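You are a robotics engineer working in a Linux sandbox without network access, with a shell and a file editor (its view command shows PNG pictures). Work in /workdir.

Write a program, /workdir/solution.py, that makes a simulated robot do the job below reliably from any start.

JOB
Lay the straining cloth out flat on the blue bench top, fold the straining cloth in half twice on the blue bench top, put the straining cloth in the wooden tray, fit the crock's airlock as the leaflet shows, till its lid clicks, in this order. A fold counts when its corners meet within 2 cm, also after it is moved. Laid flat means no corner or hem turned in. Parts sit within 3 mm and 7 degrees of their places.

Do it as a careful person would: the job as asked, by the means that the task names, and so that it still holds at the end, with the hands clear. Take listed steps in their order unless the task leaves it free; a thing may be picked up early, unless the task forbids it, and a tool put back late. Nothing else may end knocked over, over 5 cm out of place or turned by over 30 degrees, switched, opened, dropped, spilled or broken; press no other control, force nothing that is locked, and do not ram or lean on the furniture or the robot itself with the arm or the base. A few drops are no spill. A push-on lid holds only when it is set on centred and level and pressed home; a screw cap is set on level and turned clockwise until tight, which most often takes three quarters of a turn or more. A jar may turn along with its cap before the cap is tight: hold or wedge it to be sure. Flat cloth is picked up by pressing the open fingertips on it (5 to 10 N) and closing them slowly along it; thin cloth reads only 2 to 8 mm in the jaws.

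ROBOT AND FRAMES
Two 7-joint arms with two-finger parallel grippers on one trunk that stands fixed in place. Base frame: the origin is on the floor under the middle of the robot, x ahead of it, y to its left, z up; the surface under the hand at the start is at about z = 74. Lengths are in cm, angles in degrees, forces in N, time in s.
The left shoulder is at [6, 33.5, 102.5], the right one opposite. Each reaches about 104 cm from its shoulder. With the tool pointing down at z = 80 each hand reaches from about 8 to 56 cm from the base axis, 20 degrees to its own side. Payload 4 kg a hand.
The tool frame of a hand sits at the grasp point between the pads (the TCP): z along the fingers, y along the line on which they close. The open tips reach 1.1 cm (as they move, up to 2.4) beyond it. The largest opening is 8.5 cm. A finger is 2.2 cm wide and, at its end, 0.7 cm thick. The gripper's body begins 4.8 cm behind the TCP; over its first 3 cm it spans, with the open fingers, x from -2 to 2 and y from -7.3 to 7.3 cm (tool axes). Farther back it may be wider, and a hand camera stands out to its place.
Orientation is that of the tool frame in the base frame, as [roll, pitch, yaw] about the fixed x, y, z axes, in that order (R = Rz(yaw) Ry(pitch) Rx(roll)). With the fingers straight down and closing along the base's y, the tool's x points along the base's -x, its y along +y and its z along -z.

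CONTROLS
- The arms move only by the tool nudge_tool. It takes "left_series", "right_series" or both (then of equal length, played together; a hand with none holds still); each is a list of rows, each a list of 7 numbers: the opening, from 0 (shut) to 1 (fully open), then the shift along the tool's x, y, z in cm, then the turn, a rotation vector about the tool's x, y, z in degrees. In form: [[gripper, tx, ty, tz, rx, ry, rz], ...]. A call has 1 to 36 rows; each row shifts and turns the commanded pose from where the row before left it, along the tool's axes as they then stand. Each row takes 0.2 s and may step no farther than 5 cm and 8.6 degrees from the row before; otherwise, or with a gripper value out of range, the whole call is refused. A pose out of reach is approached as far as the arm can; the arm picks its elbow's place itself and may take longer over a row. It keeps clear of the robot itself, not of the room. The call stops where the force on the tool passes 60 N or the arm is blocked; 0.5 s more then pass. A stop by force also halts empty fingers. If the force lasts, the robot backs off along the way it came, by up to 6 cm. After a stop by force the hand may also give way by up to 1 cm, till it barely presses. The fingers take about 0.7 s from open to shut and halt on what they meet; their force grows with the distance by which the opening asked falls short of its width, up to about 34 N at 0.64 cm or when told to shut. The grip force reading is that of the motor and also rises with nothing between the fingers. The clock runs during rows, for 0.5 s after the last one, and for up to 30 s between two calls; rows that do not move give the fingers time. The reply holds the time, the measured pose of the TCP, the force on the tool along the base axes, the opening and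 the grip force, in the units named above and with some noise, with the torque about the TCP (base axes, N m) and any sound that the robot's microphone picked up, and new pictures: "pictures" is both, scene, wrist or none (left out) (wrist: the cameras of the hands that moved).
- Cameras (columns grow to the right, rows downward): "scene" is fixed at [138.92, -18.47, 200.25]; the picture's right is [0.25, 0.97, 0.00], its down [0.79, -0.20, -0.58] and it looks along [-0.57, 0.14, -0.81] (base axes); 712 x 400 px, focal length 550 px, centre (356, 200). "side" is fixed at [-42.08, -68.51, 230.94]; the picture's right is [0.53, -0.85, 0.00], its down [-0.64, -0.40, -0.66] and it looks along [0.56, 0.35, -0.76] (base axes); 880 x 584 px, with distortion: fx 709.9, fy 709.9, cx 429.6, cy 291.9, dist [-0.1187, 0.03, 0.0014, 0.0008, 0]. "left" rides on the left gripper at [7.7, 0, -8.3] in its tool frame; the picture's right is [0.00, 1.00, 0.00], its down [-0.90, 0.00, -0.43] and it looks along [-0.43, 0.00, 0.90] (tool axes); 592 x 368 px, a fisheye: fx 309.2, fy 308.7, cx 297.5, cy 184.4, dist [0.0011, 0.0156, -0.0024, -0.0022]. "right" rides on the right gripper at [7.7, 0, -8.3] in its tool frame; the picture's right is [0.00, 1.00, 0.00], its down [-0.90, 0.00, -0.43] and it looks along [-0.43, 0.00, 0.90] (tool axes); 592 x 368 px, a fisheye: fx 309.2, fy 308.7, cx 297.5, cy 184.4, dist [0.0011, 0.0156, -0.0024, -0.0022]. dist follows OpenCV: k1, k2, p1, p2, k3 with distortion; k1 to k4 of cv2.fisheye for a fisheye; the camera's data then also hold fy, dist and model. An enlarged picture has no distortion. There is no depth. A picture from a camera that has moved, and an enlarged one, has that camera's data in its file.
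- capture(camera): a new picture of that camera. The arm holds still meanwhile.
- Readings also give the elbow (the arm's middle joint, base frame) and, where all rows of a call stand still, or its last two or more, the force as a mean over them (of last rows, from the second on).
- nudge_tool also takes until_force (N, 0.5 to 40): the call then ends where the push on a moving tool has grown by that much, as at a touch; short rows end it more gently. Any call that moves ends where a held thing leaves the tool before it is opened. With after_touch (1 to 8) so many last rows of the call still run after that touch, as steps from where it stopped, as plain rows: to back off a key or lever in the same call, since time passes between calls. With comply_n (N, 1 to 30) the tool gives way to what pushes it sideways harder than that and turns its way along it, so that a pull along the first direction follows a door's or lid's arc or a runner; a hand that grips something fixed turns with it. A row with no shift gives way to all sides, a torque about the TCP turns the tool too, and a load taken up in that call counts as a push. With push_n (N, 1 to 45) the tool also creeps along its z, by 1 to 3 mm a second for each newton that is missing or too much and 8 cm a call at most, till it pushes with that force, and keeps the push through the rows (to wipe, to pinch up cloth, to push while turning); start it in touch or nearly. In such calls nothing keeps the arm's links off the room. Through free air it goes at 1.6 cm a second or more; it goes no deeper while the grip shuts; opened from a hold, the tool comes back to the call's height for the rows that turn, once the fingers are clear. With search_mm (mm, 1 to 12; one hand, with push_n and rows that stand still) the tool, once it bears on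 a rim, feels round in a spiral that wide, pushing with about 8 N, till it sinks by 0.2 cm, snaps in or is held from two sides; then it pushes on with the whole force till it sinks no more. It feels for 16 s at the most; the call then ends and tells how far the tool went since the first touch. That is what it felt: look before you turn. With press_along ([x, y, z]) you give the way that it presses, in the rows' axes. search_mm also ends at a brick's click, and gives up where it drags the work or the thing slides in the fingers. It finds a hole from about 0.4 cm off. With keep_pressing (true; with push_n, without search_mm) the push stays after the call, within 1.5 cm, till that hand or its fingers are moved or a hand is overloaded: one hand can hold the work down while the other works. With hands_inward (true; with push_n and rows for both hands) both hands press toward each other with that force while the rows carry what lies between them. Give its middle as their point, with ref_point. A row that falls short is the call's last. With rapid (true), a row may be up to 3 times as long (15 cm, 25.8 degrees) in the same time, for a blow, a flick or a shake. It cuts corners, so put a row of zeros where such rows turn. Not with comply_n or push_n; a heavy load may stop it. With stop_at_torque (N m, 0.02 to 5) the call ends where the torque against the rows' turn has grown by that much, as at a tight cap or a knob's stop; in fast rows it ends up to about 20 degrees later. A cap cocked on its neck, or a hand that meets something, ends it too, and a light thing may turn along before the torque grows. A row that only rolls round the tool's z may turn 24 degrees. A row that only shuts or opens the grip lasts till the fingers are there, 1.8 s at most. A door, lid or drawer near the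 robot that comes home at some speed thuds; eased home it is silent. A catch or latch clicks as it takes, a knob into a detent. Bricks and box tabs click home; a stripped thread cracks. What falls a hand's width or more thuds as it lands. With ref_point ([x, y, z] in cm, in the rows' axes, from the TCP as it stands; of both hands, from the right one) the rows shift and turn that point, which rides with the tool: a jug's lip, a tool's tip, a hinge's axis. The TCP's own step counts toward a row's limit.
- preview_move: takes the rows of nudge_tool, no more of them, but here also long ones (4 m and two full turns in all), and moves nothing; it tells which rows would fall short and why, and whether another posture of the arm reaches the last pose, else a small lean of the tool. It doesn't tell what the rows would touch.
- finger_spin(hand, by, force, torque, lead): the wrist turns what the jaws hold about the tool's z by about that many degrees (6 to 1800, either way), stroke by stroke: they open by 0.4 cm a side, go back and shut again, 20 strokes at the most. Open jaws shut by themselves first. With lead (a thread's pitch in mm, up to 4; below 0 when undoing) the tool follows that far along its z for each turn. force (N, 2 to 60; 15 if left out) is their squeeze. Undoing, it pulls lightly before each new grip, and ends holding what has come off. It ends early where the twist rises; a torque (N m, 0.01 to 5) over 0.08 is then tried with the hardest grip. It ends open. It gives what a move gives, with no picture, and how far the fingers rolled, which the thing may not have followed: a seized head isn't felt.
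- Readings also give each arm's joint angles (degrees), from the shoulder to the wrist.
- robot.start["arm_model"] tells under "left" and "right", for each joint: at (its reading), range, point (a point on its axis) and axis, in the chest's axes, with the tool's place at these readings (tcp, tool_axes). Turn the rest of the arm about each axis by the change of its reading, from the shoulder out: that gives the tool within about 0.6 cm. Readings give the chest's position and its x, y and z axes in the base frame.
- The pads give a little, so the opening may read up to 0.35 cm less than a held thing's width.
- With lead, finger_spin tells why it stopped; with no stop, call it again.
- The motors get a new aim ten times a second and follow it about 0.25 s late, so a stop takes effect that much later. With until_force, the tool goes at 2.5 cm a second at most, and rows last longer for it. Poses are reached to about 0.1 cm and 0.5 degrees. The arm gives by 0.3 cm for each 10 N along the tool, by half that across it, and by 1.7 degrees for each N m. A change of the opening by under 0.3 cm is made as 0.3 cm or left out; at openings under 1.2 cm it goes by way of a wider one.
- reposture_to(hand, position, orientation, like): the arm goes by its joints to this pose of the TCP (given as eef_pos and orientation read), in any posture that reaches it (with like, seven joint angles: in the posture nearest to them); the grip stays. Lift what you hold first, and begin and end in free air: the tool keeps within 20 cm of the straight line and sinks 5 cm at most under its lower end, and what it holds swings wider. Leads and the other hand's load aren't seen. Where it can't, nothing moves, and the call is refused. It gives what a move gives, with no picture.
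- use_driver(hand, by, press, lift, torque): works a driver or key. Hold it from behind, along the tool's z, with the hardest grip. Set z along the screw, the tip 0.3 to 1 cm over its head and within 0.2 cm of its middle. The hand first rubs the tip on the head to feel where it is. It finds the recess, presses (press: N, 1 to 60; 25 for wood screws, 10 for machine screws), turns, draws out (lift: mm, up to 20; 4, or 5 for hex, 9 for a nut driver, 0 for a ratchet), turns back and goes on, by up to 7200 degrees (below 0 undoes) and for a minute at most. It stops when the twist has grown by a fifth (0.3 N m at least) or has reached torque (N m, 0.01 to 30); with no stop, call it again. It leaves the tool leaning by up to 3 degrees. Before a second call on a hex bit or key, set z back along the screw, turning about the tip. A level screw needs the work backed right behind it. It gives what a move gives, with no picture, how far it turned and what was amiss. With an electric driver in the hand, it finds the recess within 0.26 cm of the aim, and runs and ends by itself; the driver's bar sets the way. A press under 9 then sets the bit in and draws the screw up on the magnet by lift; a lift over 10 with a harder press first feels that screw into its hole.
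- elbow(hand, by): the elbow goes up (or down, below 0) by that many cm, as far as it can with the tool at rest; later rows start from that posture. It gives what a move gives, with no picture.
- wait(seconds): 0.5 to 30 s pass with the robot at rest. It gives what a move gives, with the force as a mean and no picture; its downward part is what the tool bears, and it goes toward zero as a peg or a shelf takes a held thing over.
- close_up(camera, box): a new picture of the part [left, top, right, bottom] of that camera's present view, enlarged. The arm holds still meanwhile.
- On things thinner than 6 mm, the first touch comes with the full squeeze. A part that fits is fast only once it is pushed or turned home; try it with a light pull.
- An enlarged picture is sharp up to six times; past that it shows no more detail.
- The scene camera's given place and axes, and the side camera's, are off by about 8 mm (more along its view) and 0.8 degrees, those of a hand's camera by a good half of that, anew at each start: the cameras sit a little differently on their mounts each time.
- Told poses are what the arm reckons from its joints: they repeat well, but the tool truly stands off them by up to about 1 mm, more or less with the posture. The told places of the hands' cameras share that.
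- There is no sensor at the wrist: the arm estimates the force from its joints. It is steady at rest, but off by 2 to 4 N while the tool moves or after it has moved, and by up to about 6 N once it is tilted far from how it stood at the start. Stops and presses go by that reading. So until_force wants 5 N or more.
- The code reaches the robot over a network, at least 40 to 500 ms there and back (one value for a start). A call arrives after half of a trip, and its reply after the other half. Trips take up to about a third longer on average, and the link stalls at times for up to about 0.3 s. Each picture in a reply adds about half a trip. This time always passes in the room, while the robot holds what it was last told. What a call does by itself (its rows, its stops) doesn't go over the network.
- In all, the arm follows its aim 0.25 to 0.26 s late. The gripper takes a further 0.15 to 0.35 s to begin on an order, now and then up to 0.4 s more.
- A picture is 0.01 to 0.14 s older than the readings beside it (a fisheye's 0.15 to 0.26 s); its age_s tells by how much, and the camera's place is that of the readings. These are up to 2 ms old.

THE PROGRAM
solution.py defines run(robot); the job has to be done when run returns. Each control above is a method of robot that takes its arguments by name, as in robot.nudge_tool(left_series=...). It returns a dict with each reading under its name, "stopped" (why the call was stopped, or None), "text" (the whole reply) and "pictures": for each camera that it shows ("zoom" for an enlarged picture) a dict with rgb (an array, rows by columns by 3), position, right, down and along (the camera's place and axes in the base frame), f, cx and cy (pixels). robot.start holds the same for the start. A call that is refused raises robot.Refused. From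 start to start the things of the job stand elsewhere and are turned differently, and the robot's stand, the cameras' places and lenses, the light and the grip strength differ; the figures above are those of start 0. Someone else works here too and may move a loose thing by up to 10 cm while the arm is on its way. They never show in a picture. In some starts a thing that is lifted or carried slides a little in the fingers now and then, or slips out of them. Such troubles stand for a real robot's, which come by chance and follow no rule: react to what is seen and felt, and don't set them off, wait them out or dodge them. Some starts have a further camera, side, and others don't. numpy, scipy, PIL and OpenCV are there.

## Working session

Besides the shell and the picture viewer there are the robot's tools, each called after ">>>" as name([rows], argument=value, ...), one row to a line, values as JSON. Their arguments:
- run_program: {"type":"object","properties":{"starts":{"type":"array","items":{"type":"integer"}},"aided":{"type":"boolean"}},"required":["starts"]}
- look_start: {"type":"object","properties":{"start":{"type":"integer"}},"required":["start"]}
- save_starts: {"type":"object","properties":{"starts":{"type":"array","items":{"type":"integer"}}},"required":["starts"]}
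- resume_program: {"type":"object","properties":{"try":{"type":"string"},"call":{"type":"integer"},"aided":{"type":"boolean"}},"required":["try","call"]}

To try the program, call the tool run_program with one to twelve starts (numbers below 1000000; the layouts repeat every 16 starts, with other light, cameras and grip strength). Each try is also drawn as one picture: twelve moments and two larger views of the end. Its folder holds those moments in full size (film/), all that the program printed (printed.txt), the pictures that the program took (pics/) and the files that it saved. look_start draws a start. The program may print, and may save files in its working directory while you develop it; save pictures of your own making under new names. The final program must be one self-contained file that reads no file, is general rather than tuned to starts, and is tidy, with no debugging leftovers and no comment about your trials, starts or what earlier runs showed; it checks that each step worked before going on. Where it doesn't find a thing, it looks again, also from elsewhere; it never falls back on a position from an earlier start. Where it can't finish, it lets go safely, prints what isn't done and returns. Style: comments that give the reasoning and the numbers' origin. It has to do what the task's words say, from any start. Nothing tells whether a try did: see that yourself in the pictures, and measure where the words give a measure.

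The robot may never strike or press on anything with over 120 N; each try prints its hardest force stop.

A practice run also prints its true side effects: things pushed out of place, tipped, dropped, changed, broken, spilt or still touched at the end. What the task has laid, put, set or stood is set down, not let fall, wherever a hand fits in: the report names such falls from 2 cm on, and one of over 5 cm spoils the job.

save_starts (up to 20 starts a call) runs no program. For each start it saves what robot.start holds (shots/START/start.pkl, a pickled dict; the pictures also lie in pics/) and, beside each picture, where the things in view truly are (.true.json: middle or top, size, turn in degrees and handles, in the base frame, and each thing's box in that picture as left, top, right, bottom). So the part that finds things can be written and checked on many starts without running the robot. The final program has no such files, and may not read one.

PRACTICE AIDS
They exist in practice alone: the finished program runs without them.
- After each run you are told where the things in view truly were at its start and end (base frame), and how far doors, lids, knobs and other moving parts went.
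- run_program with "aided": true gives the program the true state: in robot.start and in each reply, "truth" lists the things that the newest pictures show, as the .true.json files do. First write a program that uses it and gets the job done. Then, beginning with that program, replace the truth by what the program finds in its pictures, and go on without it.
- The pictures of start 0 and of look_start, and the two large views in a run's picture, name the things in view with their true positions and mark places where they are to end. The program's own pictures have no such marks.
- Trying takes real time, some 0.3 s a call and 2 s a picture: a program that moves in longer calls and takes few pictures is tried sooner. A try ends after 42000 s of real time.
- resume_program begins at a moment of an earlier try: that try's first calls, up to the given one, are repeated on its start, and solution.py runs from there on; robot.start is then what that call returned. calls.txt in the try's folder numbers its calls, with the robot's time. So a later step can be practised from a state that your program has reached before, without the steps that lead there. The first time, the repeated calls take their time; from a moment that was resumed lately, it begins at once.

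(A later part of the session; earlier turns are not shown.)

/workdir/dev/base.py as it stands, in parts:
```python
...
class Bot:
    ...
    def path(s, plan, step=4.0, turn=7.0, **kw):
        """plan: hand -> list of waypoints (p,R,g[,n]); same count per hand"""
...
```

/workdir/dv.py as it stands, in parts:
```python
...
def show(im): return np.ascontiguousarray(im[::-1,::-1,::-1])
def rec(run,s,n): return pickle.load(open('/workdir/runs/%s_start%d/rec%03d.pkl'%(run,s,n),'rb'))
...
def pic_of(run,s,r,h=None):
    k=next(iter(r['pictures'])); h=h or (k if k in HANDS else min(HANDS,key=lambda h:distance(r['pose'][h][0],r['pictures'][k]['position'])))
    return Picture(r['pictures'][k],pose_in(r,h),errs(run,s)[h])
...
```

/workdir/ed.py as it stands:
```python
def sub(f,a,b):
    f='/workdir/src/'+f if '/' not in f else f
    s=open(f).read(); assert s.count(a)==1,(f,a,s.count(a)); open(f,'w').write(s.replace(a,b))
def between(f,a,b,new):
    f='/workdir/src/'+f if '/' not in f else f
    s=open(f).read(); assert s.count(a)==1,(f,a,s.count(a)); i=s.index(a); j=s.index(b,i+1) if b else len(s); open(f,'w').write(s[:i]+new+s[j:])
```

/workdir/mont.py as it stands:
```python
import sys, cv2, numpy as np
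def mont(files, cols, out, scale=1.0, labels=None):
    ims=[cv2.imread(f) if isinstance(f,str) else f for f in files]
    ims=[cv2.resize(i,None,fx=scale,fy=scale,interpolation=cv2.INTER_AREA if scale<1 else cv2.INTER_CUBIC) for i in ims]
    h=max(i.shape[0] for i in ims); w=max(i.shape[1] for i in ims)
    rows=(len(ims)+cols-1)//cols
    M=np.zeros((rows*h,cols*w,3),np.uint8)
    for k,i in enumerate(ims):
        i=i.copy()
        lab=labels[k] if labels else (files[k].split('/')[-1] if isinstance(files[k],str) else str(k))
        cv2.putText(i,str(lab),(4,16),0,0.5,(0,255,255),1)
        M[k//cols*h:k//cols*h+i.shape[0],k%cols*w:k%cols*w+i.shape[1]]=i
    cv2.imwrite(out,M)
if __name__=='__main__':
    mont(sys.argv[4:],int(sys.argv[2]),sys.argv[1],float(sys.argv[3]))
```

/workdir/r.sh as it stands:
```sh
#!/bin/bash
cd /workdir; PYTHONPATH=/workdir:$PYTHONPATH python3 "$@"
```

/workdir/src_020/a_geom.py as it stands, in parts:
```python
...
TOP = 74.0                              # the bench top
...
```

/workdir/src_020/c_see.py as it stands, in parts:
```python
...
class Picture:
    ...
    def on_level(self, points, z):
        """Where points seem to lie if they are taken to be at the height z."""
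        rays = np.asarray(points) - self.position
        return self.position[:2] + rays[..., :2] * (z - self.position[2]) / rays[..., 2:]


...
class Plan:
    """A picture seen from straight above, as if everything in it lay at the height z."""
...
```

View /workdir/v/cm.png

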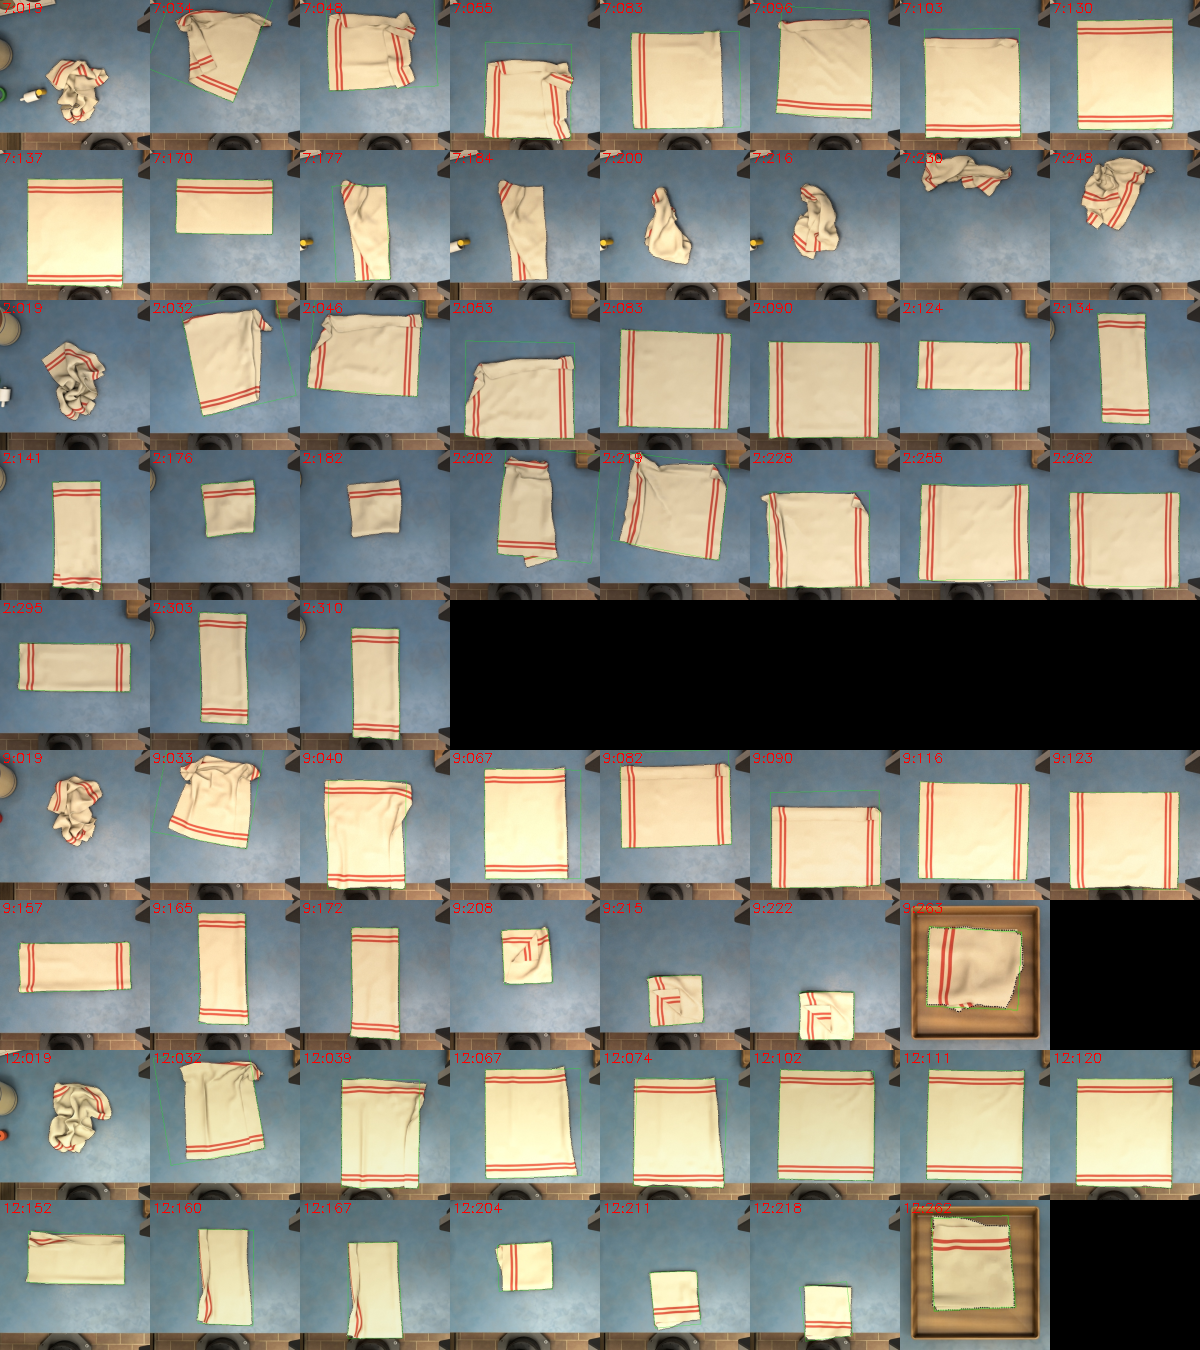

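```bash
cd /workdir; grep -n "" runs/020_start7/log.txt | awk -F: '$0 ~ /#17[0-7] /' | cut -c1-330; echo; grep -E "#(16[0-6]) " runs/020_start5/log.txt | cut -c1-330; echo;  grep -E "#(10[7-9]|11[0-2]) " runs/020_start55/log.txt | cut -c1-330; echo; grep -E "#(13[5-9]|14[01]) " runs/020_start2/log.txt | cut -c1-330; echo; grep -E "#(12[0-9]|13[0-9]|14[0-9]) " runs/020_start12/log.txt | cut -c1-260; grep -A1 "^SEEN" runs/020_start12/log.txt | cut -c1-260 | sed -n 10,24p
```

```text
222:  #170 close_up enlarged<see_cloth<see
226:  #171 t388.0 slide<quarter_turn<fold_twice | l p[66.1, 4.0, 79.6] F[-2, 3, 0] g0.00/24 J[15, 68, -8, 39, -11, 78, 30] | r p[73.7, -21.3, 79.5] F[0, 2, 0] g0.00/21 J[18, 57, 28, 70, -50, 51, -19]
227:  #172 t390.2 slide<quarter_turn<fold_twice | l p[66.2, 4.0, 77.3] F[-1, 2, 1] g0.00/24 J[15, 70, -8, 40, -11, 76, 31] | r p[73.6, -21.3, 77.3] F[1, 1, 0] g0.00/22 J[17, 59, 27, 71, -51, 48, -17]
228:  #173 t398.4 slide<quarter_turn<fold_twice | l p[49.5, -6.2, 76.6] F[1, 3, 7] g0.00/24 J[52, 47, 17, 100, -43, 19, -49] | r p[75.3, 2.8, 76.6] F[1, -2, 3] g0.00/22 J[21, 73, 10, 37, -36, 60, 45]
229:  #174 t400.0 slide<quarter_turn<fold_twice | l p[48.1, -6.7, 82.4] F[6, 7, 1] g0.00/23 J[60, 41, 25, 101, -39, 25, -56] | r p[76.7, 3.4, 82.0] F[-7, -2, 0] g0.00/21 J[21, 75, 11, 21, -34, 73, 38]
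230:  #175 capture peek<slide<quarter_turn
232:  #176 t404.9 see_cloth<see<quarter_turn | l p[48.7, 30.8, 102.0] F[0, 0, 3] g8.52/0 J[29, 19, 37, 91, -12, 73, 9] | r p[61.2, -17.4, 114.9] F[1, 1, 0] g8.48/0 J[4, 35, 3, 44, -28, 100, 84]
233:  #177 close_up enlarged<see_cloth<see

  #160 t348.9 slide<quarter_turn<fold_twice | l p[58.3, -4.7, 77.2] F[1, 0, 3] g0.00/24 J[26, 64, -14, 53, 3, 66, 12] | r p[64.0, -34.5, 77.1] F[1, 0, 1] g0.00/21 J[12, 52, 31, 86, -44, 48, -8]
  #161 t354.2 slide<quarter_turn<fold_twice | l p[48.7, -6.1, 76.6] F[3, 2, 9] g0.00/23 J[36, 50, -4, 85, -8, 39, -27] | r p[72.5, -24.6, 76.6] F[0, -4, 6] g0.00/22 J[11, 65, 22, 53, -33, 66, 8]
  #162 t359.5 slide<quarter_turn<fold_twice | l p[44.9, -13.3, 76.6] F[2, 5, 7] g0.00/24 J[61, 52, 18, 84, -21, 37, -80] | r p[74.7, -5.9, 76.6] F[-1, -3, 4] g0.00/21 J[21, 69, 13, 42, -25, 63, 40]
  #163 t361.5 slide<quarter_turn<fold_twice | l p[42.8, -13.8, 82.1] F[2, 2, 0] g0.00/24 J[57, 45, 7, 84, -6, 41, -94] | r p[76.5, -5.4, 82.0] F[1, -1, -2] g0.00/21 J[20, 70, 14, 28, -24, 75, 35]
  #164 capture peek<slide<quarter_turn
  #165 t364.1 see_cloth<see<quarter_turn | l p[42.8, -13.8, 86.2] F[0, 1, 0] g0.00/23 J[44, 43, -15, 81, 16, 48, -110] | r p[73.4, -6.4, 89.1] F[2, -2, -1] g0.00/22 J[21, 60, 14, 39, -23, 75, 36] | left hand out of reach, approached as far as the arm can: row 2 (row 2: the arm would meet the other arm; short by 3.1 cm and 0.0 de
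  #166 t365.4 rest<see_cloth<see | l p[42.8, -13.9, 90.7] F[1, 1, 0] g7.88/0 J[43, 40, -17, 78, 16, 54, -110] | r p[70.9, -7.2, 95.0] F[0, -3, 1] g8.44/0 J[22, 53, 14, 43, -22, 77, 36] | left hand out of reach, approached as far as the arm can: row 2 (row 2: the arm would meet the other arm; short by 3.3 cm and 0.0 degrees)

  #107 t202.1 slide<quarter_turn<fold_twice | l p[66.1, 4.2, 77.2] F[0, -1, -1] g0.00/19 J[15, 70, -8, 41, -11, 75, 31] | r p[73.8, -21.3, 77.1] F[-2, -2, 1] g0.00/20 J[14, 58, 20, 71, -43, 45, -21]
  #108 t209.5 slide<quarter_turn<fold_twice | l p[49.7, -6.7, 76.6] F[2, 2, 6] g0.00/20 J[53, 47, 17, 99, -43, 19, -50] | r p[74.9, 2.2, 76.9] F[-2, -3, 5] g0.00/20 J[19, 71, 2, 39, -27, 58, 43]
  #109 t210.9 slide<quarter_turn<fold_twice | l p[47.6, -7.4, 82.1] F[0, -1, -2] g0.00/20 J[60, 41, 24, 100, -39, 26, -56] | r p[76.8, 2.8, 82.7] F[-4, -1, 2] g0.00/20 J[19, 73, 3, 26, -26, 69, 37]
  #110 capture peek<slide<quarter_turn
  #111 t214.6 see_cloth<see<quarter_turn | l p[48.6, 31.0, 101.8] F[-1, -1, 0] g8.53/0 J[28, 19, 36, 92, -12, 73, 9] | r p[61.1, -17.7, 115.3] F[-2, 0, 2] g8.47/0 J[0, 36, -6, 42, -22, 99, 81]
  #112 close_up enlarged<see_cloth<see

  #135 t283.3 slide<slide_near_side<at_edge | l p[48.1, -9.5, 79.3] F[-1, 1, 2] g0.00/34 J[39, 47, 9, 96, -62, 35, 17] | r p[46.8, -20.0, 79.2] F[-1, 0, 1] g0.00/31 J[-2, 41, 2, 113, -51, 41, 49]
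  #136 t284.6 slide<slide_near_side<at_edge | l p[48.1, -9.5, 77.0] F[0, 2, 2] g0.00/34 J[38, 50, 8, 96, -65, 34, 21] | r p[46.8, -19.9, 76.9] F[0, 1, -1] g0.00/30 J[-3, 44, 0, 114, -53, 38, 52]
  #137 t287.9 slide<slide_near_side<at_edge | l p[43.0, -10.3, 76.5] F[2, 1, 7] g0.00/34 J[38, 48, 2, 103, -70, 27, 28] | r p[41.2, -19.6, 76.4] F[3, 3, 13] g0.00/31 J[-9, 42, -7, 126, -64, 28, 64]
  #138 t289.3 slide<slide_near_side<at_edge | l p[43.0, -8.4, 82.2] F[-2, -1, 1] g0.00/35 J[40, 40, 8, 104, -62, 34, 19] | r p[40.5, -21.6, 82.0] F[0, 0, 1] g0.00/31 J[-8, 33, -1, 125, -53, 38, 52]
  #139 capture peek<slide<slide_near_side
  #140 t293.5 see_cloth<see<at_edge | l p[48.6, 31.2, 102.0] F[0, 0, -2] g8.53/0 J[28, 19, 35, 91, -11, 73, 9] | r p[56.1, -29.9, 115.0] F[1, 0, 0] g8.53/0 J[-14, 28, -5, 55, -23, 100, 96]
  #141 close_up enlarged<see_cloth<see

  #120 close_up enlarged<see_cloth<see
  #121 t249.9 take_corners<fold<fold_twice | l p[58.1, 6.9, 100.7] F[-1, 4, -1] g6.53/0 J[5, 35, -2, 80, -45, 67, 12] | r p[57.6, -53.6, 100.9] F[0, -1, 0] g6.53/0 J[-35, 54, 11, 41, -39, 111, 37]
  #122 t252.3 take_corners<fold<fold_twice | l p[55.1, -2.5, 97.0] F[-1, 3, 1] g6.53/0 J[-1, 43, -16, 95, -69, 56, 38] | r p[54.6, -44.3, 96.9] F[0, -3, -3] g6.53/0 J[-36, 55, 5, 64, -49, 107, 47]
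  #123 t254.2 take_corners<fold<fold_twice | l p[46.8, -2.5, 93.8] F[-2, 3, 0] g6.53/0 J[-4, 44, -20, 113, -83, 53, 61] | r p[46.2, -44.4, 93.7] F[1, -4, -2] g6.53/0 J[-42, 54, 5, 80, -44, 104, 61]
  #124 t255.3 lift_elbow<take_corners<fold | l p[46.8, -2.5, 93.8] F[-2, 2, 0] g6.53/0 J[0, 43, -14, 113, -85, 58, 62] | left hand out of reach, approached as far as the arm can: row 1
  #125 t257.2 take_corners<fold<fold_twice | l p[42.8, -3.0, 88.8] F[-2, 3, 0] g6.53/0 J[1, 49, -14, 119, -91, 56, 76] | r p[42.4, -43.9, 88.8] F[0, -6, -2] g6.53/0 J[-44, 57, 5, 86, -40, 99, 69]
  #126 t258.9 take_corners<fold<fold_twice | l p[39.5, -3.5, 82.8] F[-2, 2, 1] g6.53/0 J[2, 58, -14, 121, -95, 56, 89] | r p[39.2, -43.5, 82.7] F[0, -4, -1] g6.53/0 J[-45, 63, 6, 89, -38, 94, 76]
  #127 t260.1 take_corners<fold<fold_twice | l p[39.4, -3.5, 74.4] F[-2, 3, 0] g6.53/0 J[4, 73, -13, 125, -116, 62, 112] | r p[39.1, -43.4, 74.4] F[-4, -3, -4] g6.53/0 J[-49, 71, 6, 92, -45, 84, 82]
  #128 capture wrists<take_corners<fold
  #129 capture wrists<take_corners<fold
  #130 t264.8 take_corners<fold<fold_twice | l p[40.4, -6.6, 75.1] F[-2, -1, -2] g0.17/40 J[8, 71, -15, 122, -120, 61, 109] | r p[40.1, -40.4, 74.9] F[-2, 1, -2] g0.17/41 J[-47, 70, 4, 96, -47, 80, 82]
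  #131 capture wrists<take_corners<fold
  #132 capture wrists<take_corners<fold
  #133 close_up peek<take_corners<fold
  #134 t267.2 fold<fold_twice<put_cloth_away | l p[41.3, -7.0, 80.0] F[-3, 2, -1] g0.17/40 J[2, 65, -22, 123, -117, 51, 80] | r p[40.9, -40.1, 79.9] F[-1, -4, -4] g0.17/40 J[-41, 64, 10, 98, -49, 87, 57]
  #135 t268.6 lift_elbow<fold<fold_twice | l p[41.3, -7.0, 80.0] F[-2, 2, -1] g0.17/40 J[12, 62, -10, 123, -116, 61, 73] | left hand out of reach, approached as far as the arm can: row 1
  #136 t270.3 fold<fold_twice<put_cloth_away | l p[46.3, -7.0, 86.6] F[-2, 1, -1] g0.17/40 J[6, 52, -15, 115, -102, 53, 30] | r p[45.9, -40.0, 86.6] F[-2, -2, -3] g0.17/40 J[-34, 58, 14, 91, -52, 97, 23]
  #137 t272.7 fold<fold_twice<put_cloth_away | l p[53.0, -7.0, 91.4] F[-4, 0, -1] g0.17/40 J[5, 50, -14, 101, -86, 54, -17] | r p[52.5, -40.2, 91.4] F[-3, -3, -1] g0.17/41 J[-31, 58, 14, 77, -56, 104, -14]
  #138 t274.4 fold<fold_twice<put_cloth_away | l p[59.6, -7.3, 93.6] F[-2, 0, 0] g0.17/40 J[11, 50, -6, 83, -72, 58, -66] | r p[59.3, -40.0, 93.7] F[0, -1, -4] g0.17/40 J[-26, 59, 15, 62, -58, 106, -52]
  #139 t275.9 fold<fold_twice<put_cloth_away | l p[66.3, -7.6, 91.8] F[-2, -1, 0] g0.17/40 J[17, 57, 4, 61, -62, 66, -108] | r p[66.0, -39.8, 91.8] F[-2, 0, -3] g0.17/40 J[-21, 65, 20, 43, -60, 106, -88]
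  #140 capture wrists<fold<fold_twice
  #141 capture wrists<fold<fold_twice
  #142 t278.3 fold<fold_twice<put_cloth_away | l p[72.8, -7.9, 86.2] F[-3, -1, 1] g0.17/40 J[21, 67, 13, 41, -58, 67, -138] | r p[72.3, -39.7, 86.3] F[0, 1, -1] g0.17/40 J[-17, 68, 23, 42, -61, 93, -102]
  #143 capture whole<fold<fold_twice
  #144 capture whole<fold<fold_twice
  #145 t280.8 fold<fold_twice<put_cloth_away | l p[76.0, -7.8, 77.1] F[0, -1, 2] g0.17/40 J[27, 72, 18, 45, -56, 51, -143] | r p[76.4, -38.7, 77.2] F[1, 2, 0] g0.17/40 J[-10, 73, 28, 43, -62, 79, -110]
  #146 close_up peek<let_go_of_faces<fold
  #147 t284.5 let_go_of_faces<fold<fold_twice | l p[75.4, -5.3, 81.3] F[-1, 3, -1] g1.97/0 J[26, 66, 20, 49, -56, 54, -142] | r p[75.8, -41.2, 81.5] F[0, -2, -4] g1.97/0 J[-12, 70, 28, 41, -60, 83, -112]
  #148 close_up peek<let_go_of_faces<fold
  #149 t286.2 let_go_of_faces<fold<fold_twice | l p[75.4, -3.2, 91.3] F[-1, 2, 0] g1.97/0 J[25, 59, 22, 46, -52, 64, -148] | r p[75.6, -43.1, 91.5] F[0, -3, 0] g1.97/0 J[-14, 60, 28, 45, -59, 84, -110]
SEEN open 0.90 angle 1.0 size [39.  34.4] gaps [0.3 1.8 5.5 0.2] sides [ 0.1 -0.6 -0.2  0.2] spill 0.8 corners [[43.7, -9.2], [45.0, -43.7], [83.4, -43.0], [82.9, -8.8]] 
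     TRUE [[83.1, -8.7, 74.1], [83.2, -33.6, 74.1], [44.9, -40.8, 74.1], [43.8, -9.3, 74.1]] top 75.9 open 0.89
--
SEEN open 0.89 angle -2.0 size [39.   32.61] gaps [0.6 0.1 4.5 0.4] sides [ 0. -0.  0.  0.] spill 0.0 corners [[41.1, -8.8], [40.5, -41.4], [79.5, -42.8], [80.0, -10.2]] 
     TRUE [[79.9, -9.1, 74.1], [79.2, -34.2, 74.1], [41.0, -40.2, 72.9], [41.1, -9.2, 72.7]] top 75.8 open 0.89
--
SEEN open 1.01 angle -1.0 size [39.  34.4] gaps [0.3 0.1 0.9 0.1] sides [ 0.1  0.3 -0.6  0.2] spill 0.4 corners [[43.7, -6.2], [43.1, -40.7], [82.3, -41.0], [82.9, -7.2]] 
     TRUE [[43.5, -6.3, 74.1], [43.1, -40.7, 74.1], [82.4, -39.9, 75.7], [83.3, -7.2, 74.2]] top 75.7 open 1.0
--
SEEN open 1.01 angle -1.0 size [39.  34.4] gaps [0.2 0.1 0.  0.1] sides [ 0.1  0.4 -0.1  0.3] spill 0.8 corners [[43.6, -6.3], [43.1, -40.7], [82.4, -41.4], [82.9, -7.2]] 
     TRUE [[43.5, -6.3, 74.1], [43.1, -40.7, 74.1], [82.7, -41.2, 75.0], [83.3, -7.2, 74.2]] top 75.0 open 1.0
--
SEEN open 1.00 angle -0.5 size [39.  34.4] gaps [0.4 0.1 0.1 0. ] sides [ 0.   0.2 -0.1 -0.6] spill 0.5 corners [[41.2, -6.3], [40.5, -40.7], [79.6, -40.9], [79.6, -6.6]] 
     TRUE [[40.8, -6.5, 72.7], [40.2, -40.7, 73.5], [79.9, -40.7, 75.1], [79.9, -6.6, 74.2]] top 75.1 open 0.99
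--
```

```bash
cd /workdir; cat > t28.py <<'E'
# t28.py RUN cols W start:n[:kind] ...  -> montage of recorded pictures (true corners marked)
from dv import *
run,cols,W=sys.argv[1],int(sys.argv[2]),int(sys.argv[3]); ims=[];labs=[]
for a in sys.argv[4:]:
    s,n,*o=a.split(':'); s,n=int(s),int(n); r=rec(run,s,n); k,d=next(iter(r['pictures'].items())); im=np.ascontiguousarray(d['rgb'][...,::-1])
    t=r['truth'].get('straining cloth')
    if o and o[0]=='p':
        pic=pic_of(run,s,r,'right'); R=float(o[1]) if len(o)>1 else 22; P=Plan(pic,t['centre'],R,TOP+0.4,W/2/R); im=P.rgb.copy()
        for c in t['own_corners']:
            q=pic.on_level(np.array(c),TOP+0.4); cv2.circle(im,tuple(((q-P.origin)*W/2/R).astype(int)[::-1].tolist()),2,(0,255,0),-1)
        im=show(im)
    f=W/max(im.shape[:2]); ims.append(cv2.resize(im,None,fx=f,fy=f,interpolation=cv2.INTER_AREA if f<1 else cv2.INTER_CUBIC)); labs.append('%d:%d %s'%(s,n,r['where'][:28]))
mont(ims,cols,'v/a.png',1.0,labs)
E
./r.sh t28.py 020 3 440 7:177:p 5:166:p 55:112:p 2:141:p 9:172:p 12:152:p 9:116:p 9:123:p 9:157:p
```

```text
Traceback (most recent call last):
  File "/workdir/t28.py", line 5, in <module>
    s,n,*o=a.split(':'); s,n=int(s),int(n); r=rec(run,s,n); k,d=next(iter(r['pictures'].items())); im=np.ascontiguousarray(d['rgb'][...,::-1])
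                                              ~~~^^^^^^^^^
  File "/workdir/dv.py", line 27, in rec
    def rec(run,s,n): return pickle.load(open('/workdir/runs/%s_start%d/rec%03d.pkl'%(run,s,n),'rb'))
                                         ~~~~^^^^^^^^^^^^^^^^^^^^^^^^^^^^^^^^^^^^^^^^^^^^^^^^^^^^^^^
FileNotFoundError: [Errno 2] No such file or directory: '/workdir/runs/020_start5/rec166.pkl'
```

View /workdir/v/a.png

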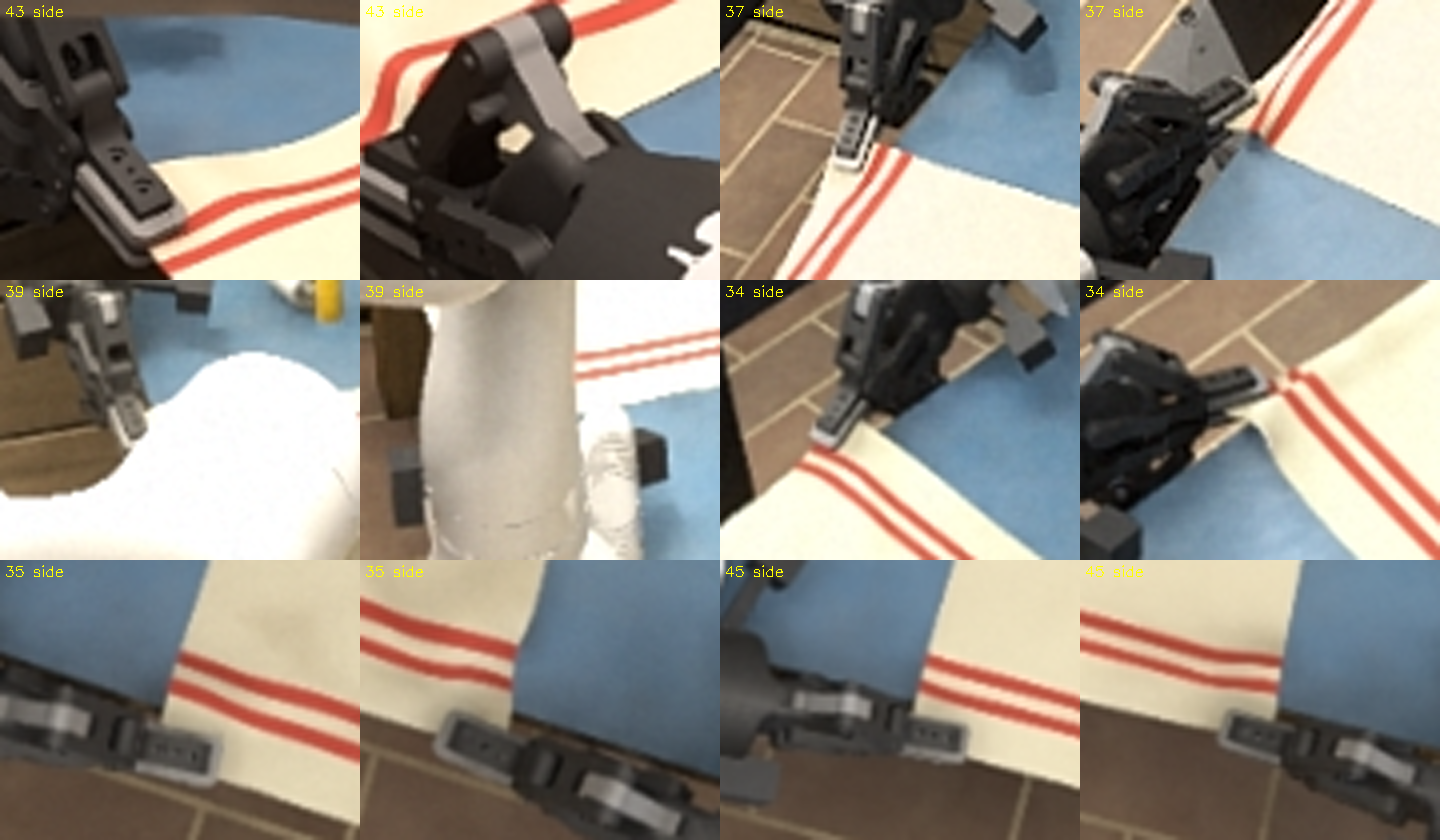

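```bash
cd /workdir; python3 - <<'E'
from ed import *
sub('/workdir/t28.py',"r=rec(run,s,n);","n=min(m for m in range(n,n+30) if os.path.exists('runs/%s_start%d/rec%03d.pkl'%(run,s,m))); r=rec(run,s,n);")
E
./r.sh t28.py 020 3 440 7:177:p 5:166:p 55:112:p 2:141:p 9:172:p 12:152:p 9:116:p 9:123:p 9:157:p
```

```text
(no output)
```

View /workdir/v/a.png

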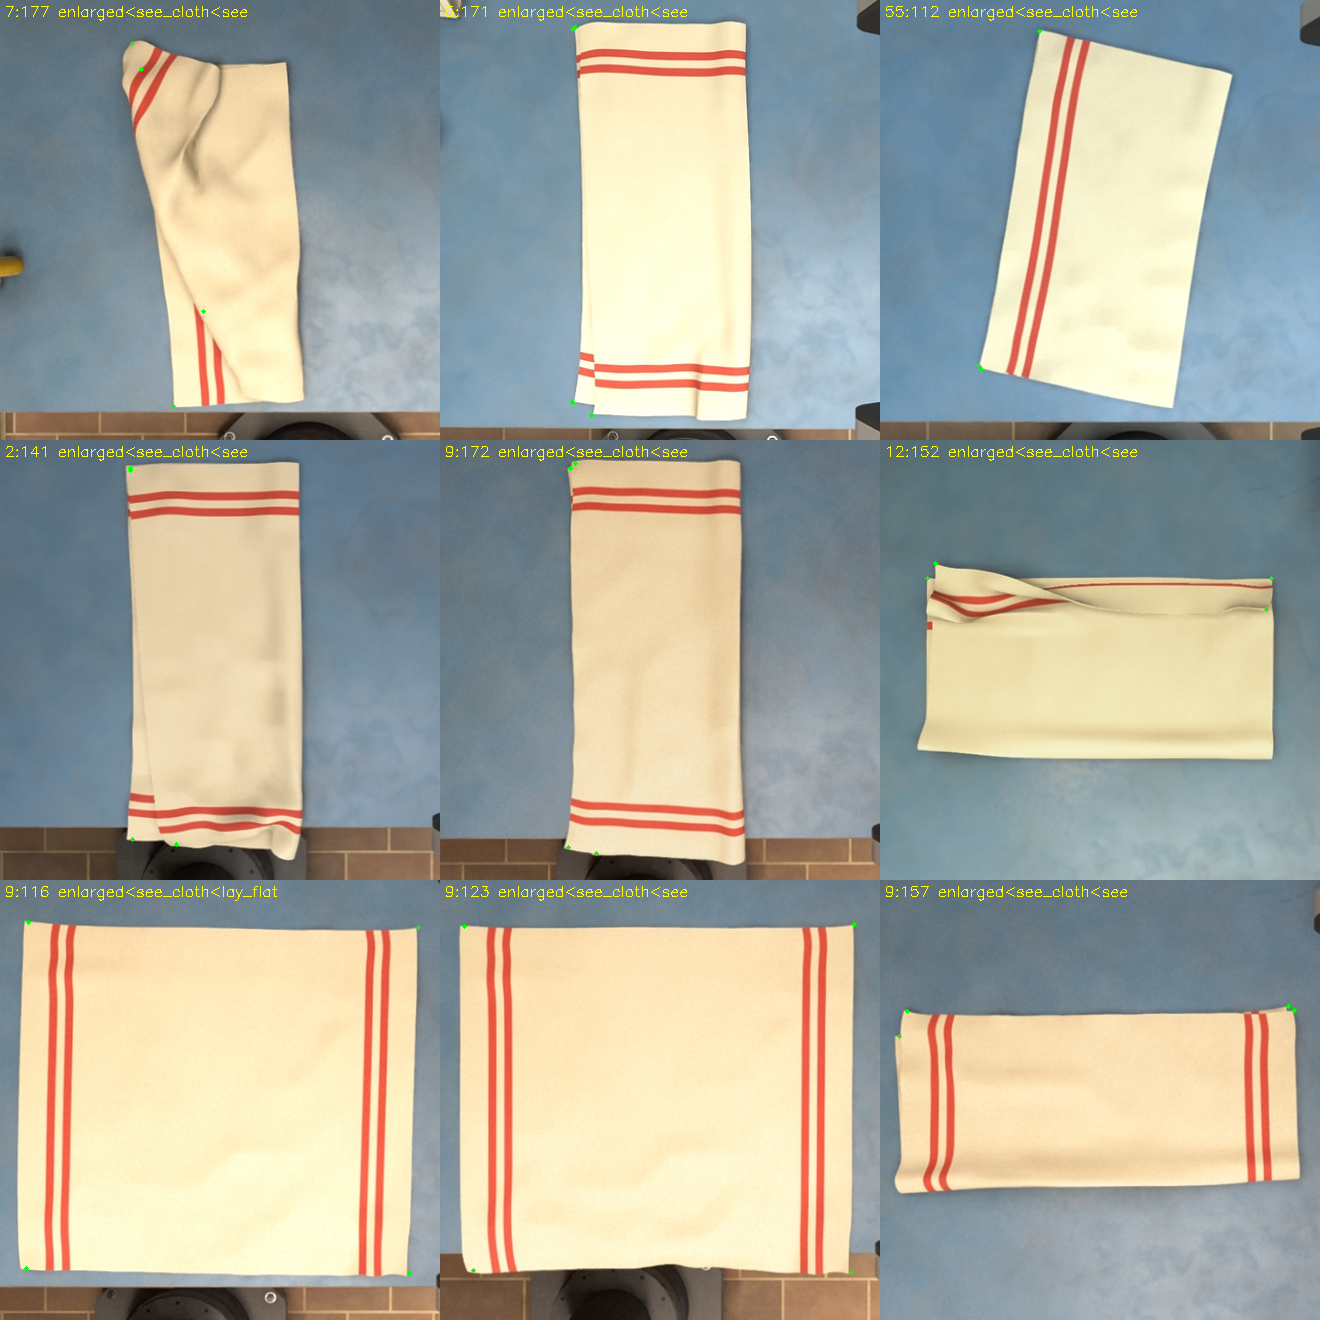

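```bash
cd /workdir; for s in 2; do grep -A1 -E "^SEEN|^PEEK" runs/020_start$s/log.txt | grep -E "TRUE" | sed -n 14,24p | cut -c1-150; done; echo; grep -E "#(12[5-9]|13[0-4]) " runs/020_start2/log.txt | cut -c1-300; echo 9;  grep -E "TRUE|^  #1(1[6-9]|[2-5][0-9]) " runs/020_start9/log.txt | awk '/#116/{f=1} f' | head -64 | cut -c1-220
```

```text
     TRUE [[35.3, -43.0, 73.5], [70.0, -43.2, 74.1], [69.9, -4.0, 74.7], [35.2, -4.2, 74.4]] top 74.7 open 1.0
PEEK faced TRUE [[34.9, -43.0, 75.3], [69.5, -43.3, 74.1], [69.9, -4.2, 74.7], [35.3, -3.9, 75.3]] top 75.3 open 1.0
PEEK down TRUE [[68.5, -42.3, 77.8], [70.0, -43.4, 74.1], [70.0, -4.3, 74.5], [69.2, -5.6, 77.2]] top 77.8 open 0.52
PEEK free TRUE [[69.8, -43.6, 74.2], [70.0, -43.4, 74.1], [70.0, -4.4, 74.4], [70.2, -4.6, 74.4]] top 75.0 open 0.52
     TRUE [[69.8, -43.6, 74.2], [70.0, -43.4, 74.1], [70.0, -4.4, 74.3], [70.2, -4.6, 74.4]] top 75.0 open 0.52
PEEK slid TRUE [[79.8, -5.3, 74.3], [79.8, -5.1, 74.1], [41.3, -6.8, 74.2], [41.3, -6.8, 74.3]] top 74.9 open 0.49
     TRUE [[79.8, -5.3, 74.3], [79.8, -5.1, 74.1], [41.3, -6.8, 74.2], [41.3, -6.8, 74.3]] top 74.9 open 0.49
PEEK slid TRUE [[73.1, -6.6, 74.3], [73.4, -6.5, 74.1], [35.9, -6.6, 73.8], [34.8, -10.6, 72.3]] top 76.6 open 0.49
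     TRUE [[73.1, -6.6, 74.3], [73.4, -6.5, 74.1], [35.9, -6.6, 73.8], [34.8, -10.6, 72.3]] top 76.6 open 0.49
PEEK faced TRUE [[72.6, -6.4, 74.3], [73.3, -6.5, 74.1], [35.3, -7.1, 75.1], [33.7, -13.4, 73.1]] top 76.3 open 0.51
PEEK down TRUE [[71.9, -6.3, 74.3], [72.7, -6.3, 74.1], [71.6, -8.5, 77.1], [69.3, -22.8, 74.3]] top 79.9 open 0.25

  #125 t259.0 slide<quarter_turn<fold_twice | l p[59.1, -8.6, 79.5] F[0, 2, -1] g0.00/30 J[26, 68, -12, 41, -9, 75, 18] | r p[64.1, -38.7, 79.3] F[1, 2, 1] g0.00/33 J[-2, 48, 20, 90, -49, 44, 6]
  #126 t261.0 slide<quarter_turn<fold_twice | l p[59.1, -8.5, 77.2] F[1, 2, 0] g0.00/31 J[26, 70, -12, 42, -9, 73, 18] | r p[64.2, -38.7, 77.1] F[0, 1, 1] g0.00/32 J[-3, 50, 19, 91, -51, 42, 8]
  #127 t266.1 slide<quarter_turn<fold_twice | l p[48.9, -10.1, 76.6] F[4, 2, 6] g0.00/30 J[33, 52, -6, 85, -22, 34, -15] | r p[72.9, -29.2, 76.6] F[-1, 0, 6] g0.00/33 J[-1, 66, 14, 52, -36, 68, 17]
  #128 t271.2 slide<quarter_turn<fold_twice | l p[44.8, -17.9, 76.5] F[1, 3, 6] g0.00/31 J[68, 52, 24, 88, -36, 25, -71] | r p[75.0, -10.9, 76.7] F[0, 0, 3] g0.00/32 J[12, 70, 6, 42, -26, 65, 49]
  #129 t272.5 slide<quarter_turn<fold_twice | l p[42.6, -18.3, 82.2] F[0, 1, 0] g0.00/30 J[73, 47, 29, 89, -33, 32, -76] | r p[76.9, -10.4, 82.2] F[1, 1, 0] g0.00/33 J[11, 71, 6, 28, -25, 77, 44]
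  #130 capture peek<slide<quarter_turn
  #131 t276.7 see_cloth<see<quarter_turn | l p[48.4, 31.1, 101.9] F[-1, -1, -2] g8.53/0 J[29, 19, 36, 92, -12, 73, 10] | r p[56.2, -29.9, 115.0] F[0, 3, 0] g8.48/0 J[-13, 28, -3, 55, -24, 100, 97]
  #132 t277.6 see_cloth<see<quarter_turn | l p[48.4, 31.0, 101.9] F[0, -1, -2] g8.53/0 J[29, 19, 36, 92, -12, 73, 10]
  #133 t278.5 see_cloth<see<quarter_turn | l p[49.1, 31.0, 102.0] F[-2, 0, -2] g8.53/0 J[28, 20, 36, 90, -12, 74, 10]
  #134 close_up enlarged<see_cloth<see
9
  #116 close_up enlarged<see_cloth<lay_flat
     TRUE [[39.0, -3.4, 74.1], [73.8, -3.6, 74.1], [73.2, -42.8, 74.2], [38.5, -41.9, 74.4]] top 74.7 open 0.99
  #117 t274.7 slide<slide_near_side<at_edge | l p[45.5, -6.9, 79.4] F[2, -1, -2] g0.00/23 J[40, 46, -1, 88, -10, 40, -33] | r p[44.7, -37.8, 79.4] F[0, -2, -1] g0.00/25 J[-12, 35, 5, 115, -22, 35, 34]
  #118 t276.1 slide<slide_near_side<at_edge | l p[45.5, -6.9, 77.1] F[1, 0, 0] g0.00/24 J[40, 48, -2, 89, -10, 37, -33] | r p[44.7, -37.8, 77.2] F[2, -2, 1] g0.00/25 J[-13, 38, 4, 116, -24, 32, 36]
  #119 t279.4 slide<slide_near_side<at_edge | l p[42.0, -8.0, 76.5] F[4, -1, 8] g0.00/24 J[44, 47, -1, 94, -11, 32, -36] | r p[41.7, -38.4, 76.6] F[4, 2, 8] g0.00/24 J[-16, 37, 1, 121, -24, 27, 40]
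  #120 t281.0 slide<slide_near_side<at_edge | l p[41.8, -5.8, 82.0] F[0, -1, -1] g0.00/23 J[43, 40, -1, 96, -11, 38, -36] | r p[41.5, -40.4, 82.2] F[1, -1, -1] g0.00/25 J[-16, 29, 5, 118, -19, 38, 37]
  #121 capture peek<slide<slide_near_side
PEEK slid TRUE [[35.3, -4.4, 73.7], [70.0, -3.8, 74.1], [70.2, -43.0, 74.2], [35.4, -42.6, 74.4]] top 74.7 open 0.99
  #122 t285.5 see_cloth<see<at_edge | l p[48.7, 31.1, 101.9] F[0, 0, -1] g8.52/0 J[10, 18, 10, 90, -3, 72, 0] | r p[56.0, -38.9, 115.1] F[-1, -1, -2] g8.52/0 J[-26, 33, -10, 48, -20, 106, 103]
  #123 close_up enlarged<see_cloth<see
     TRUE [[35.3, -4.4, 73.7], [70.0, -3.8, 74.1], [70.2, -43.0, 74.2], [35.4, -42.6, 74.4]] top 74.7 open 0.99
  #124 t289.7 take_corners<fold<fold_twice | l p[57.8, 9.5, 100.6] F[3, 0, 0] g6.53/0 J[2, 34, -3, 82, -44, 68, 15] | r p[57.8, -55.5, 100.8] F[3, -1, -1] g6.53/0 J[-36, 55, 6, 36, -34, 112, 35]
  #125 t291.6 take_corners<fold<fold_twice | l p[54.8, 0.1, 96.9] F[2, 0, 1] g6.53/0 J[-4, 43, -16, 96, -67, 58, 39] | r p[54.8, -46.2, 96.9] F[0, 0, -3] g6.53/0 J[-40, 58, 0, 59, -46, 108, 44]
  #126 t293.5 take_corners<fold<fold_twice | l p[45.8, 0.2, 93.8] F[3, -1, 0] g6.53/0 J[-9, 43, -22, 115, -80, 54, 63] | r p[45.7, -46.3, 93.8] F[1, -2, -1] g6.53/0 J[-47, 55, -1, 77, -41, 104, 58]
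  #127 t295.0 lift_elbow<take_corners<fold | l p[45.8, 0.2, 93.8] F[3, -1, 0] g6.53/0 J[-4, 42, -14, 116, -83, 59, 64] | left hand out of reach, approached as far as the arm can: row 1
  #128 t296.9 take_corners<fold<fold_twice | l p[37.8, -0.4, 88.7] F[2, -1, 0] g6.53/0 J[-3, 48, -15, 129, -93, 57, 86] | r p[37.8, -45.8, 88.8] F[1, 0, -3] g6.53/0 J[-51, 56, 2, 89, -34, 98, 71]
  #129 t298.7 take_corners<fold<fold_twice | l p[34.4, -0.8, 82.7] F[3, 0, 2] g6.53/0 J[-1, 58, -14, 131, -99, 57, 101] | r p[34.4, -45.3, 82.8] F[1, -2, -2] g6.53/0 J[-52, 62, 2, 92, -31, 92, 78]
  #130 t300.2 take_corners<fold<fold_twice | l p[34.3, -0.8, 74.3] F[3, -1, 1] g6.53/0 J[2, 76, -12, 134, -118, 68, 124] | r p[34.3, -45.2, 74.3] F[1, 0, -1] g6.53/0 J[-57, 71, 3, 95, -38, 81, 83]
  #131 capture wrists<take_corners<fold
  #132 capture wrists<take_corners<fold
WRIST beside TRUE [[35.3, -4.4, 73.7], [70.0, -3.8, 74.1], [70.2, -43.0, 74.2], [35.4, -42.6, 74.4]] top 74.7 open 0.99
  #133 t305.4 take_corners<fold<fold_twice | l p[35.3, -3.8, 74.8] F[3, -2, 0] g0.17/31 J[5, 74, -14, 132, -122, 66, 121] | r p[35.3, -42.2, 74.9] F[1, 2, 0] g0.19/5 J[-55, 70, 1, 99, -39, 78, 83]
  #134 t307.9 squeeze<take_corners<fold | r p[35.3, -42.2, 74.9] F[1, 1, -1] g0.17/30 J[-55, 70, 1, 99, -39, 78, 83]
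  #135 capture wrists<take_corners<fold
  #136 capture wrists<take_corners<fold
WRIST faced TRUE [[35.2, -4.1, 74.8], [67.5, -2.7, 74.1], [69.8, -42.1, 74.2], [35.4, -43.0, 75.2]] top 76.1 open 0.97
  #137 close_up peek<take_corners<fold
PEEK faced TRUE [[35.2, -4.1, 74.8], [67.5, -2.7, 74.1], [69.8, -42.1, 74.2], [35.4, -43.0, 75.2]] top 76.1 open 0.97
  #138 t311.3 fold<fold_twice<put_cloth_away | l p[36.1, -4.2, 79.4] F[2, -3, 0] g0.17/31 J[-1, 68, -22, 132, -120, 55, 93] | r p[36.0, -41.9, 79.4] F[0, -2, -3] g0.17/30 J[-49, 64, 7, 100, -42, 84, 59]
  #139 t312.7 lift_elbow<fold<fold_twice | l p[36.0, -4.2, 79.4] F[2, -2, 0] g0.17/30 J[6, 65, -14, 132, -119, 63, 88] | left hand out of reach, approached as far as the arm can: row 1
  #140 t314.7 fold<fold_twice<put_cloth_away | l p[40.4, -4.2, 85.1] F[3, -2, 1] g0.17/31 J[-1, 55, -20, 126, -108, 52, 46] | r p[40.4, -42.0, 85.2] F[0, 0, -4] g0.17/31 J[-41, 58, 12, 95, -46, 94, 29]
  #141 t316.1 lift_elbow<fold<fold_twice | l p[40.4, -4.2, 85.2] F[3, -1, 0] g0.17/30 J[4, 54, -14, 127, -108, 57, 44] | left hand out of reach, approached as far as the arm can: row 1
  #142 t317.9 fold<fold_twice<put_cloth_away | l p[46.2, -4.2, 89.4] F[2, -1, 1] g0.17/30 J[1, 49, -17, 115, -93, 53, -1] | r p[46.2, -42.1, 89.5] F[-1, -2, -4] g0.17/30 J[-34, 57, 17, 86, -51, 103, -4]
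  #143 t319.9 fold<fold_twice<put_cloth_away | l p[52.1, -4.3, 91.3] F[2, -3, 1] g0.17/31 J[5, 45, -11, 101, -77, 52, -50] | r p[52.1, -42.0, 91.5] F[-2, 1, -4] g0.17/30 J[-28, 56, 19, 76, -54, 104, -39]
  #144 t321.6 fold<fold_twice<put_cloth_away | l p[57.9, -4.5, 89.8] F[2, -3, 2] g0.17/30 J[13, 48, -2, 85, -65, 56, -92] | r p[57.9, -41.8, 89.9] F[-1, -1, -4] g0.17/30 J[-21, 58, 24, 65, -56, 102, -70]
  #145 capture wrists<fold<fold_twice
  #146 capture wrists<fold<fold_twice
WRIST arch4 TRUE [[57.9, -4.8, 89.7], [67.3, -2.9, 74.1], [70.3, -42.0, 74.2], [57.7, -42.7, 90.1]] top 90.1 open 0.52
  #147 t324.5 fold<fold_twice<put_cloth_away | l p[63.7, -4.7, 84.9] F[1, -1, 0] g0.17/31 J[20, 57, 8, 68, -58, 61, -128] | r p[63.7, -41.6, 85.0] F[-1, 0, -1] g0.17/30 J[-16, 65, 29, 53, -58, 99, -101]
  #148 capture whole<fold<fold_twice
FAR left [69.86 -3.54] was [69.86 -3.54] TRUE [[63.7, -5.0, 84.7], [67.3, -2.9, 74.1], [70.3, -42.0, 74.2], [63.4, -42.4, 85.4]] top 85.4 open 0.49
  #149 capture whole<fold<fold_twice
FAR right [ 70.12 -42.27] was [ 69.92 -42.97] TRUE [[63.7, -5.0, 84.8], [67.3, -2.9, 74.1], [70.3, -42.0, 74.2], [63.4, -42.4, 85.4]] top 85.4 open 0.49
  #150 t327.9 fold<fold_twice<put_cloth_away | l p[68.7, -5.0, 76.9] F[2, 1, 2] g0.17/31 J[24, 71, 17, 44, -52, 68, -153] | r p[68.8, -40.6, 77.0] F[1, 0, -2] g0.17/31 J[-10, 73, 34, 45, -59, 90, -115]
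  #151 close_up peek<let_go_of_faces<fold
PEEK down TRUE [[68.8, -5.1, 76.7], [67.3, -2.9, 74.1], [70.3, -42.0, 74.2], [68.5, -41.2, 77.6]] top 77.6 open 0.5
  #152 t331.3 let_go_of_faces<fold<fold_twice | l p[68.3, -2.5, 81.3] F[1, -1, 0] g1.97/0 J[22, 66, 17, 48, -50, 70, -152] | r p[68.5, -43.1, 81.5] F[0, 1, -1] g1.97/0 J[-13, 70, 34, 42, -57, 95, -117]
  #153 close_up peek<let_go_of_faces<fold
PEEK free TRUE [[69.7, -4.0, 74.6], [67.3, -2.9, 74.1], [70.3, -42.0, 74.2], [69.9, -42.6, 74.1]] top 75.8 open 0.51
  #154 t333.4 let_go_of_faces<fold<fold_twice | l p[68.3, -0.5, 91.4] F[0, 0, 1] g1.97/0 J[21, 59, 18, 44, -48, 79, -157] | r p[68.3, -45.1, 91.5] F[0, 1, -1] g1.97/0 J[-14, 60, 34, 44, -56, 98, -115]
  #155 t338.7 rest<let_go_of_faces<fold | l p[48.7, 31.0, 102.0] F[0, 0, -1] g8.52/0 J[4, 18, 3, 90, -1, 72, -2] | r p[48.8, -31.1, 101.9] F[0, -3, 0] g8.52/0 J[15, 18, 18, 91, -6, 72, 4]
  #156 t342.1 see_cloth<see<fold | l p[48.7, 31.0, 102.0] F[0, -1, 0] g8.52/0 J[4, 18, 3, 90, -1, 72, -2] | r p[56.0, -38.5, 115.0] F[-1, 2, 0] g8.52/0 J[-20, 32, 1, 49, -25, 107, 106]
  #157 close_up enlarged<see_cloth<see
     TRUE [[69.7, -4.0, 74.6], [67.3, -2.9, 74.1], [70.3, -42.0, 74.2], [69.9, -42.6, 74.1]] top 75.8 open 0.51
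  #158 t349.0 slide<quarter_turn<fold_twice | l p[57.6, -7.7, 79.3] F[0, 1, 1] g0.00/24 J[25, 66, -14, 46, -7, 73, 16] | r p[64.2, -38.0, 79.3] F[0, 0, 1] g0.00/22 J[-2, 48, 20, 90, -49, 44, 7]
  #159 t350.4 slide<quarter_turn<fold_twice | l p[57.5, -7.8, 77.0] F[0, 0, 1] g0.00/24 J[25, 68, -14, 46, -7, 72, 16] | r p[64.1, -37.9, 77.0] F[1, -1, 0] g0.00/23 J[-3, 50, 18, 91, -51, 42, 9]
PEEK slid TRUE [[41.5, -7.7, 74.4], [40.6, -10.2, 74.1], [79.4, -7.3, 74.2], [80.1, -7.7, 74.1]] top 75.7 open 0.5
     TRUE [[41.5, -7.7, 74.4], [40.6, -10.2, 74.1], [79.4, -7.3, 74.2], [80.1, -7.7, 74.1]] top 75.7 open 0.5
PEEK slid TRUE [[36.4, -8.1, 74.4], [35.5, -10.6, 73.7], [74.3, -8.2, 74.2], [74.9, -8.6, 74.1]] top 75.8 open 0.49
     TRUE [[36.4, -8.1, 74.4], [35.5, -10.6, 73.7], [74.3, -8.2, 74.2], [74.9, -8.6, 74.1]] top 75.8 open 0.49
WRIST beside TRUE [[36.4, -8.1, 74.4], [35.5, -10.6, 73.7], [74.3, -8.2, 74.2], [74.9, -8.6, 74.1]] top 75.8 open 0.49
WRIST faced TRUE [[36.2, -8.2, 75.4], [35.3, -10.9, 73.7], [73.9, -8.3, 74.2], [74.6, -8.8, 74.1]] top 75.9 open 0.5
PEEK faced TRUE [[36.2, -8.2, 75.4], [35.3, -10.9, 73.7], [73.9, -8.3, 74.2], [74.6, -8.8, 74.1]] top 75.9 open 0.5
WRIST arch4 TRUE [[61.1, -9.0, 91.6], [56.0, -24.2, 82.9], [73.7, -8.3, 74.2], [74.3, -8.7, 74.1]] top 92.8 open 0.26
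```

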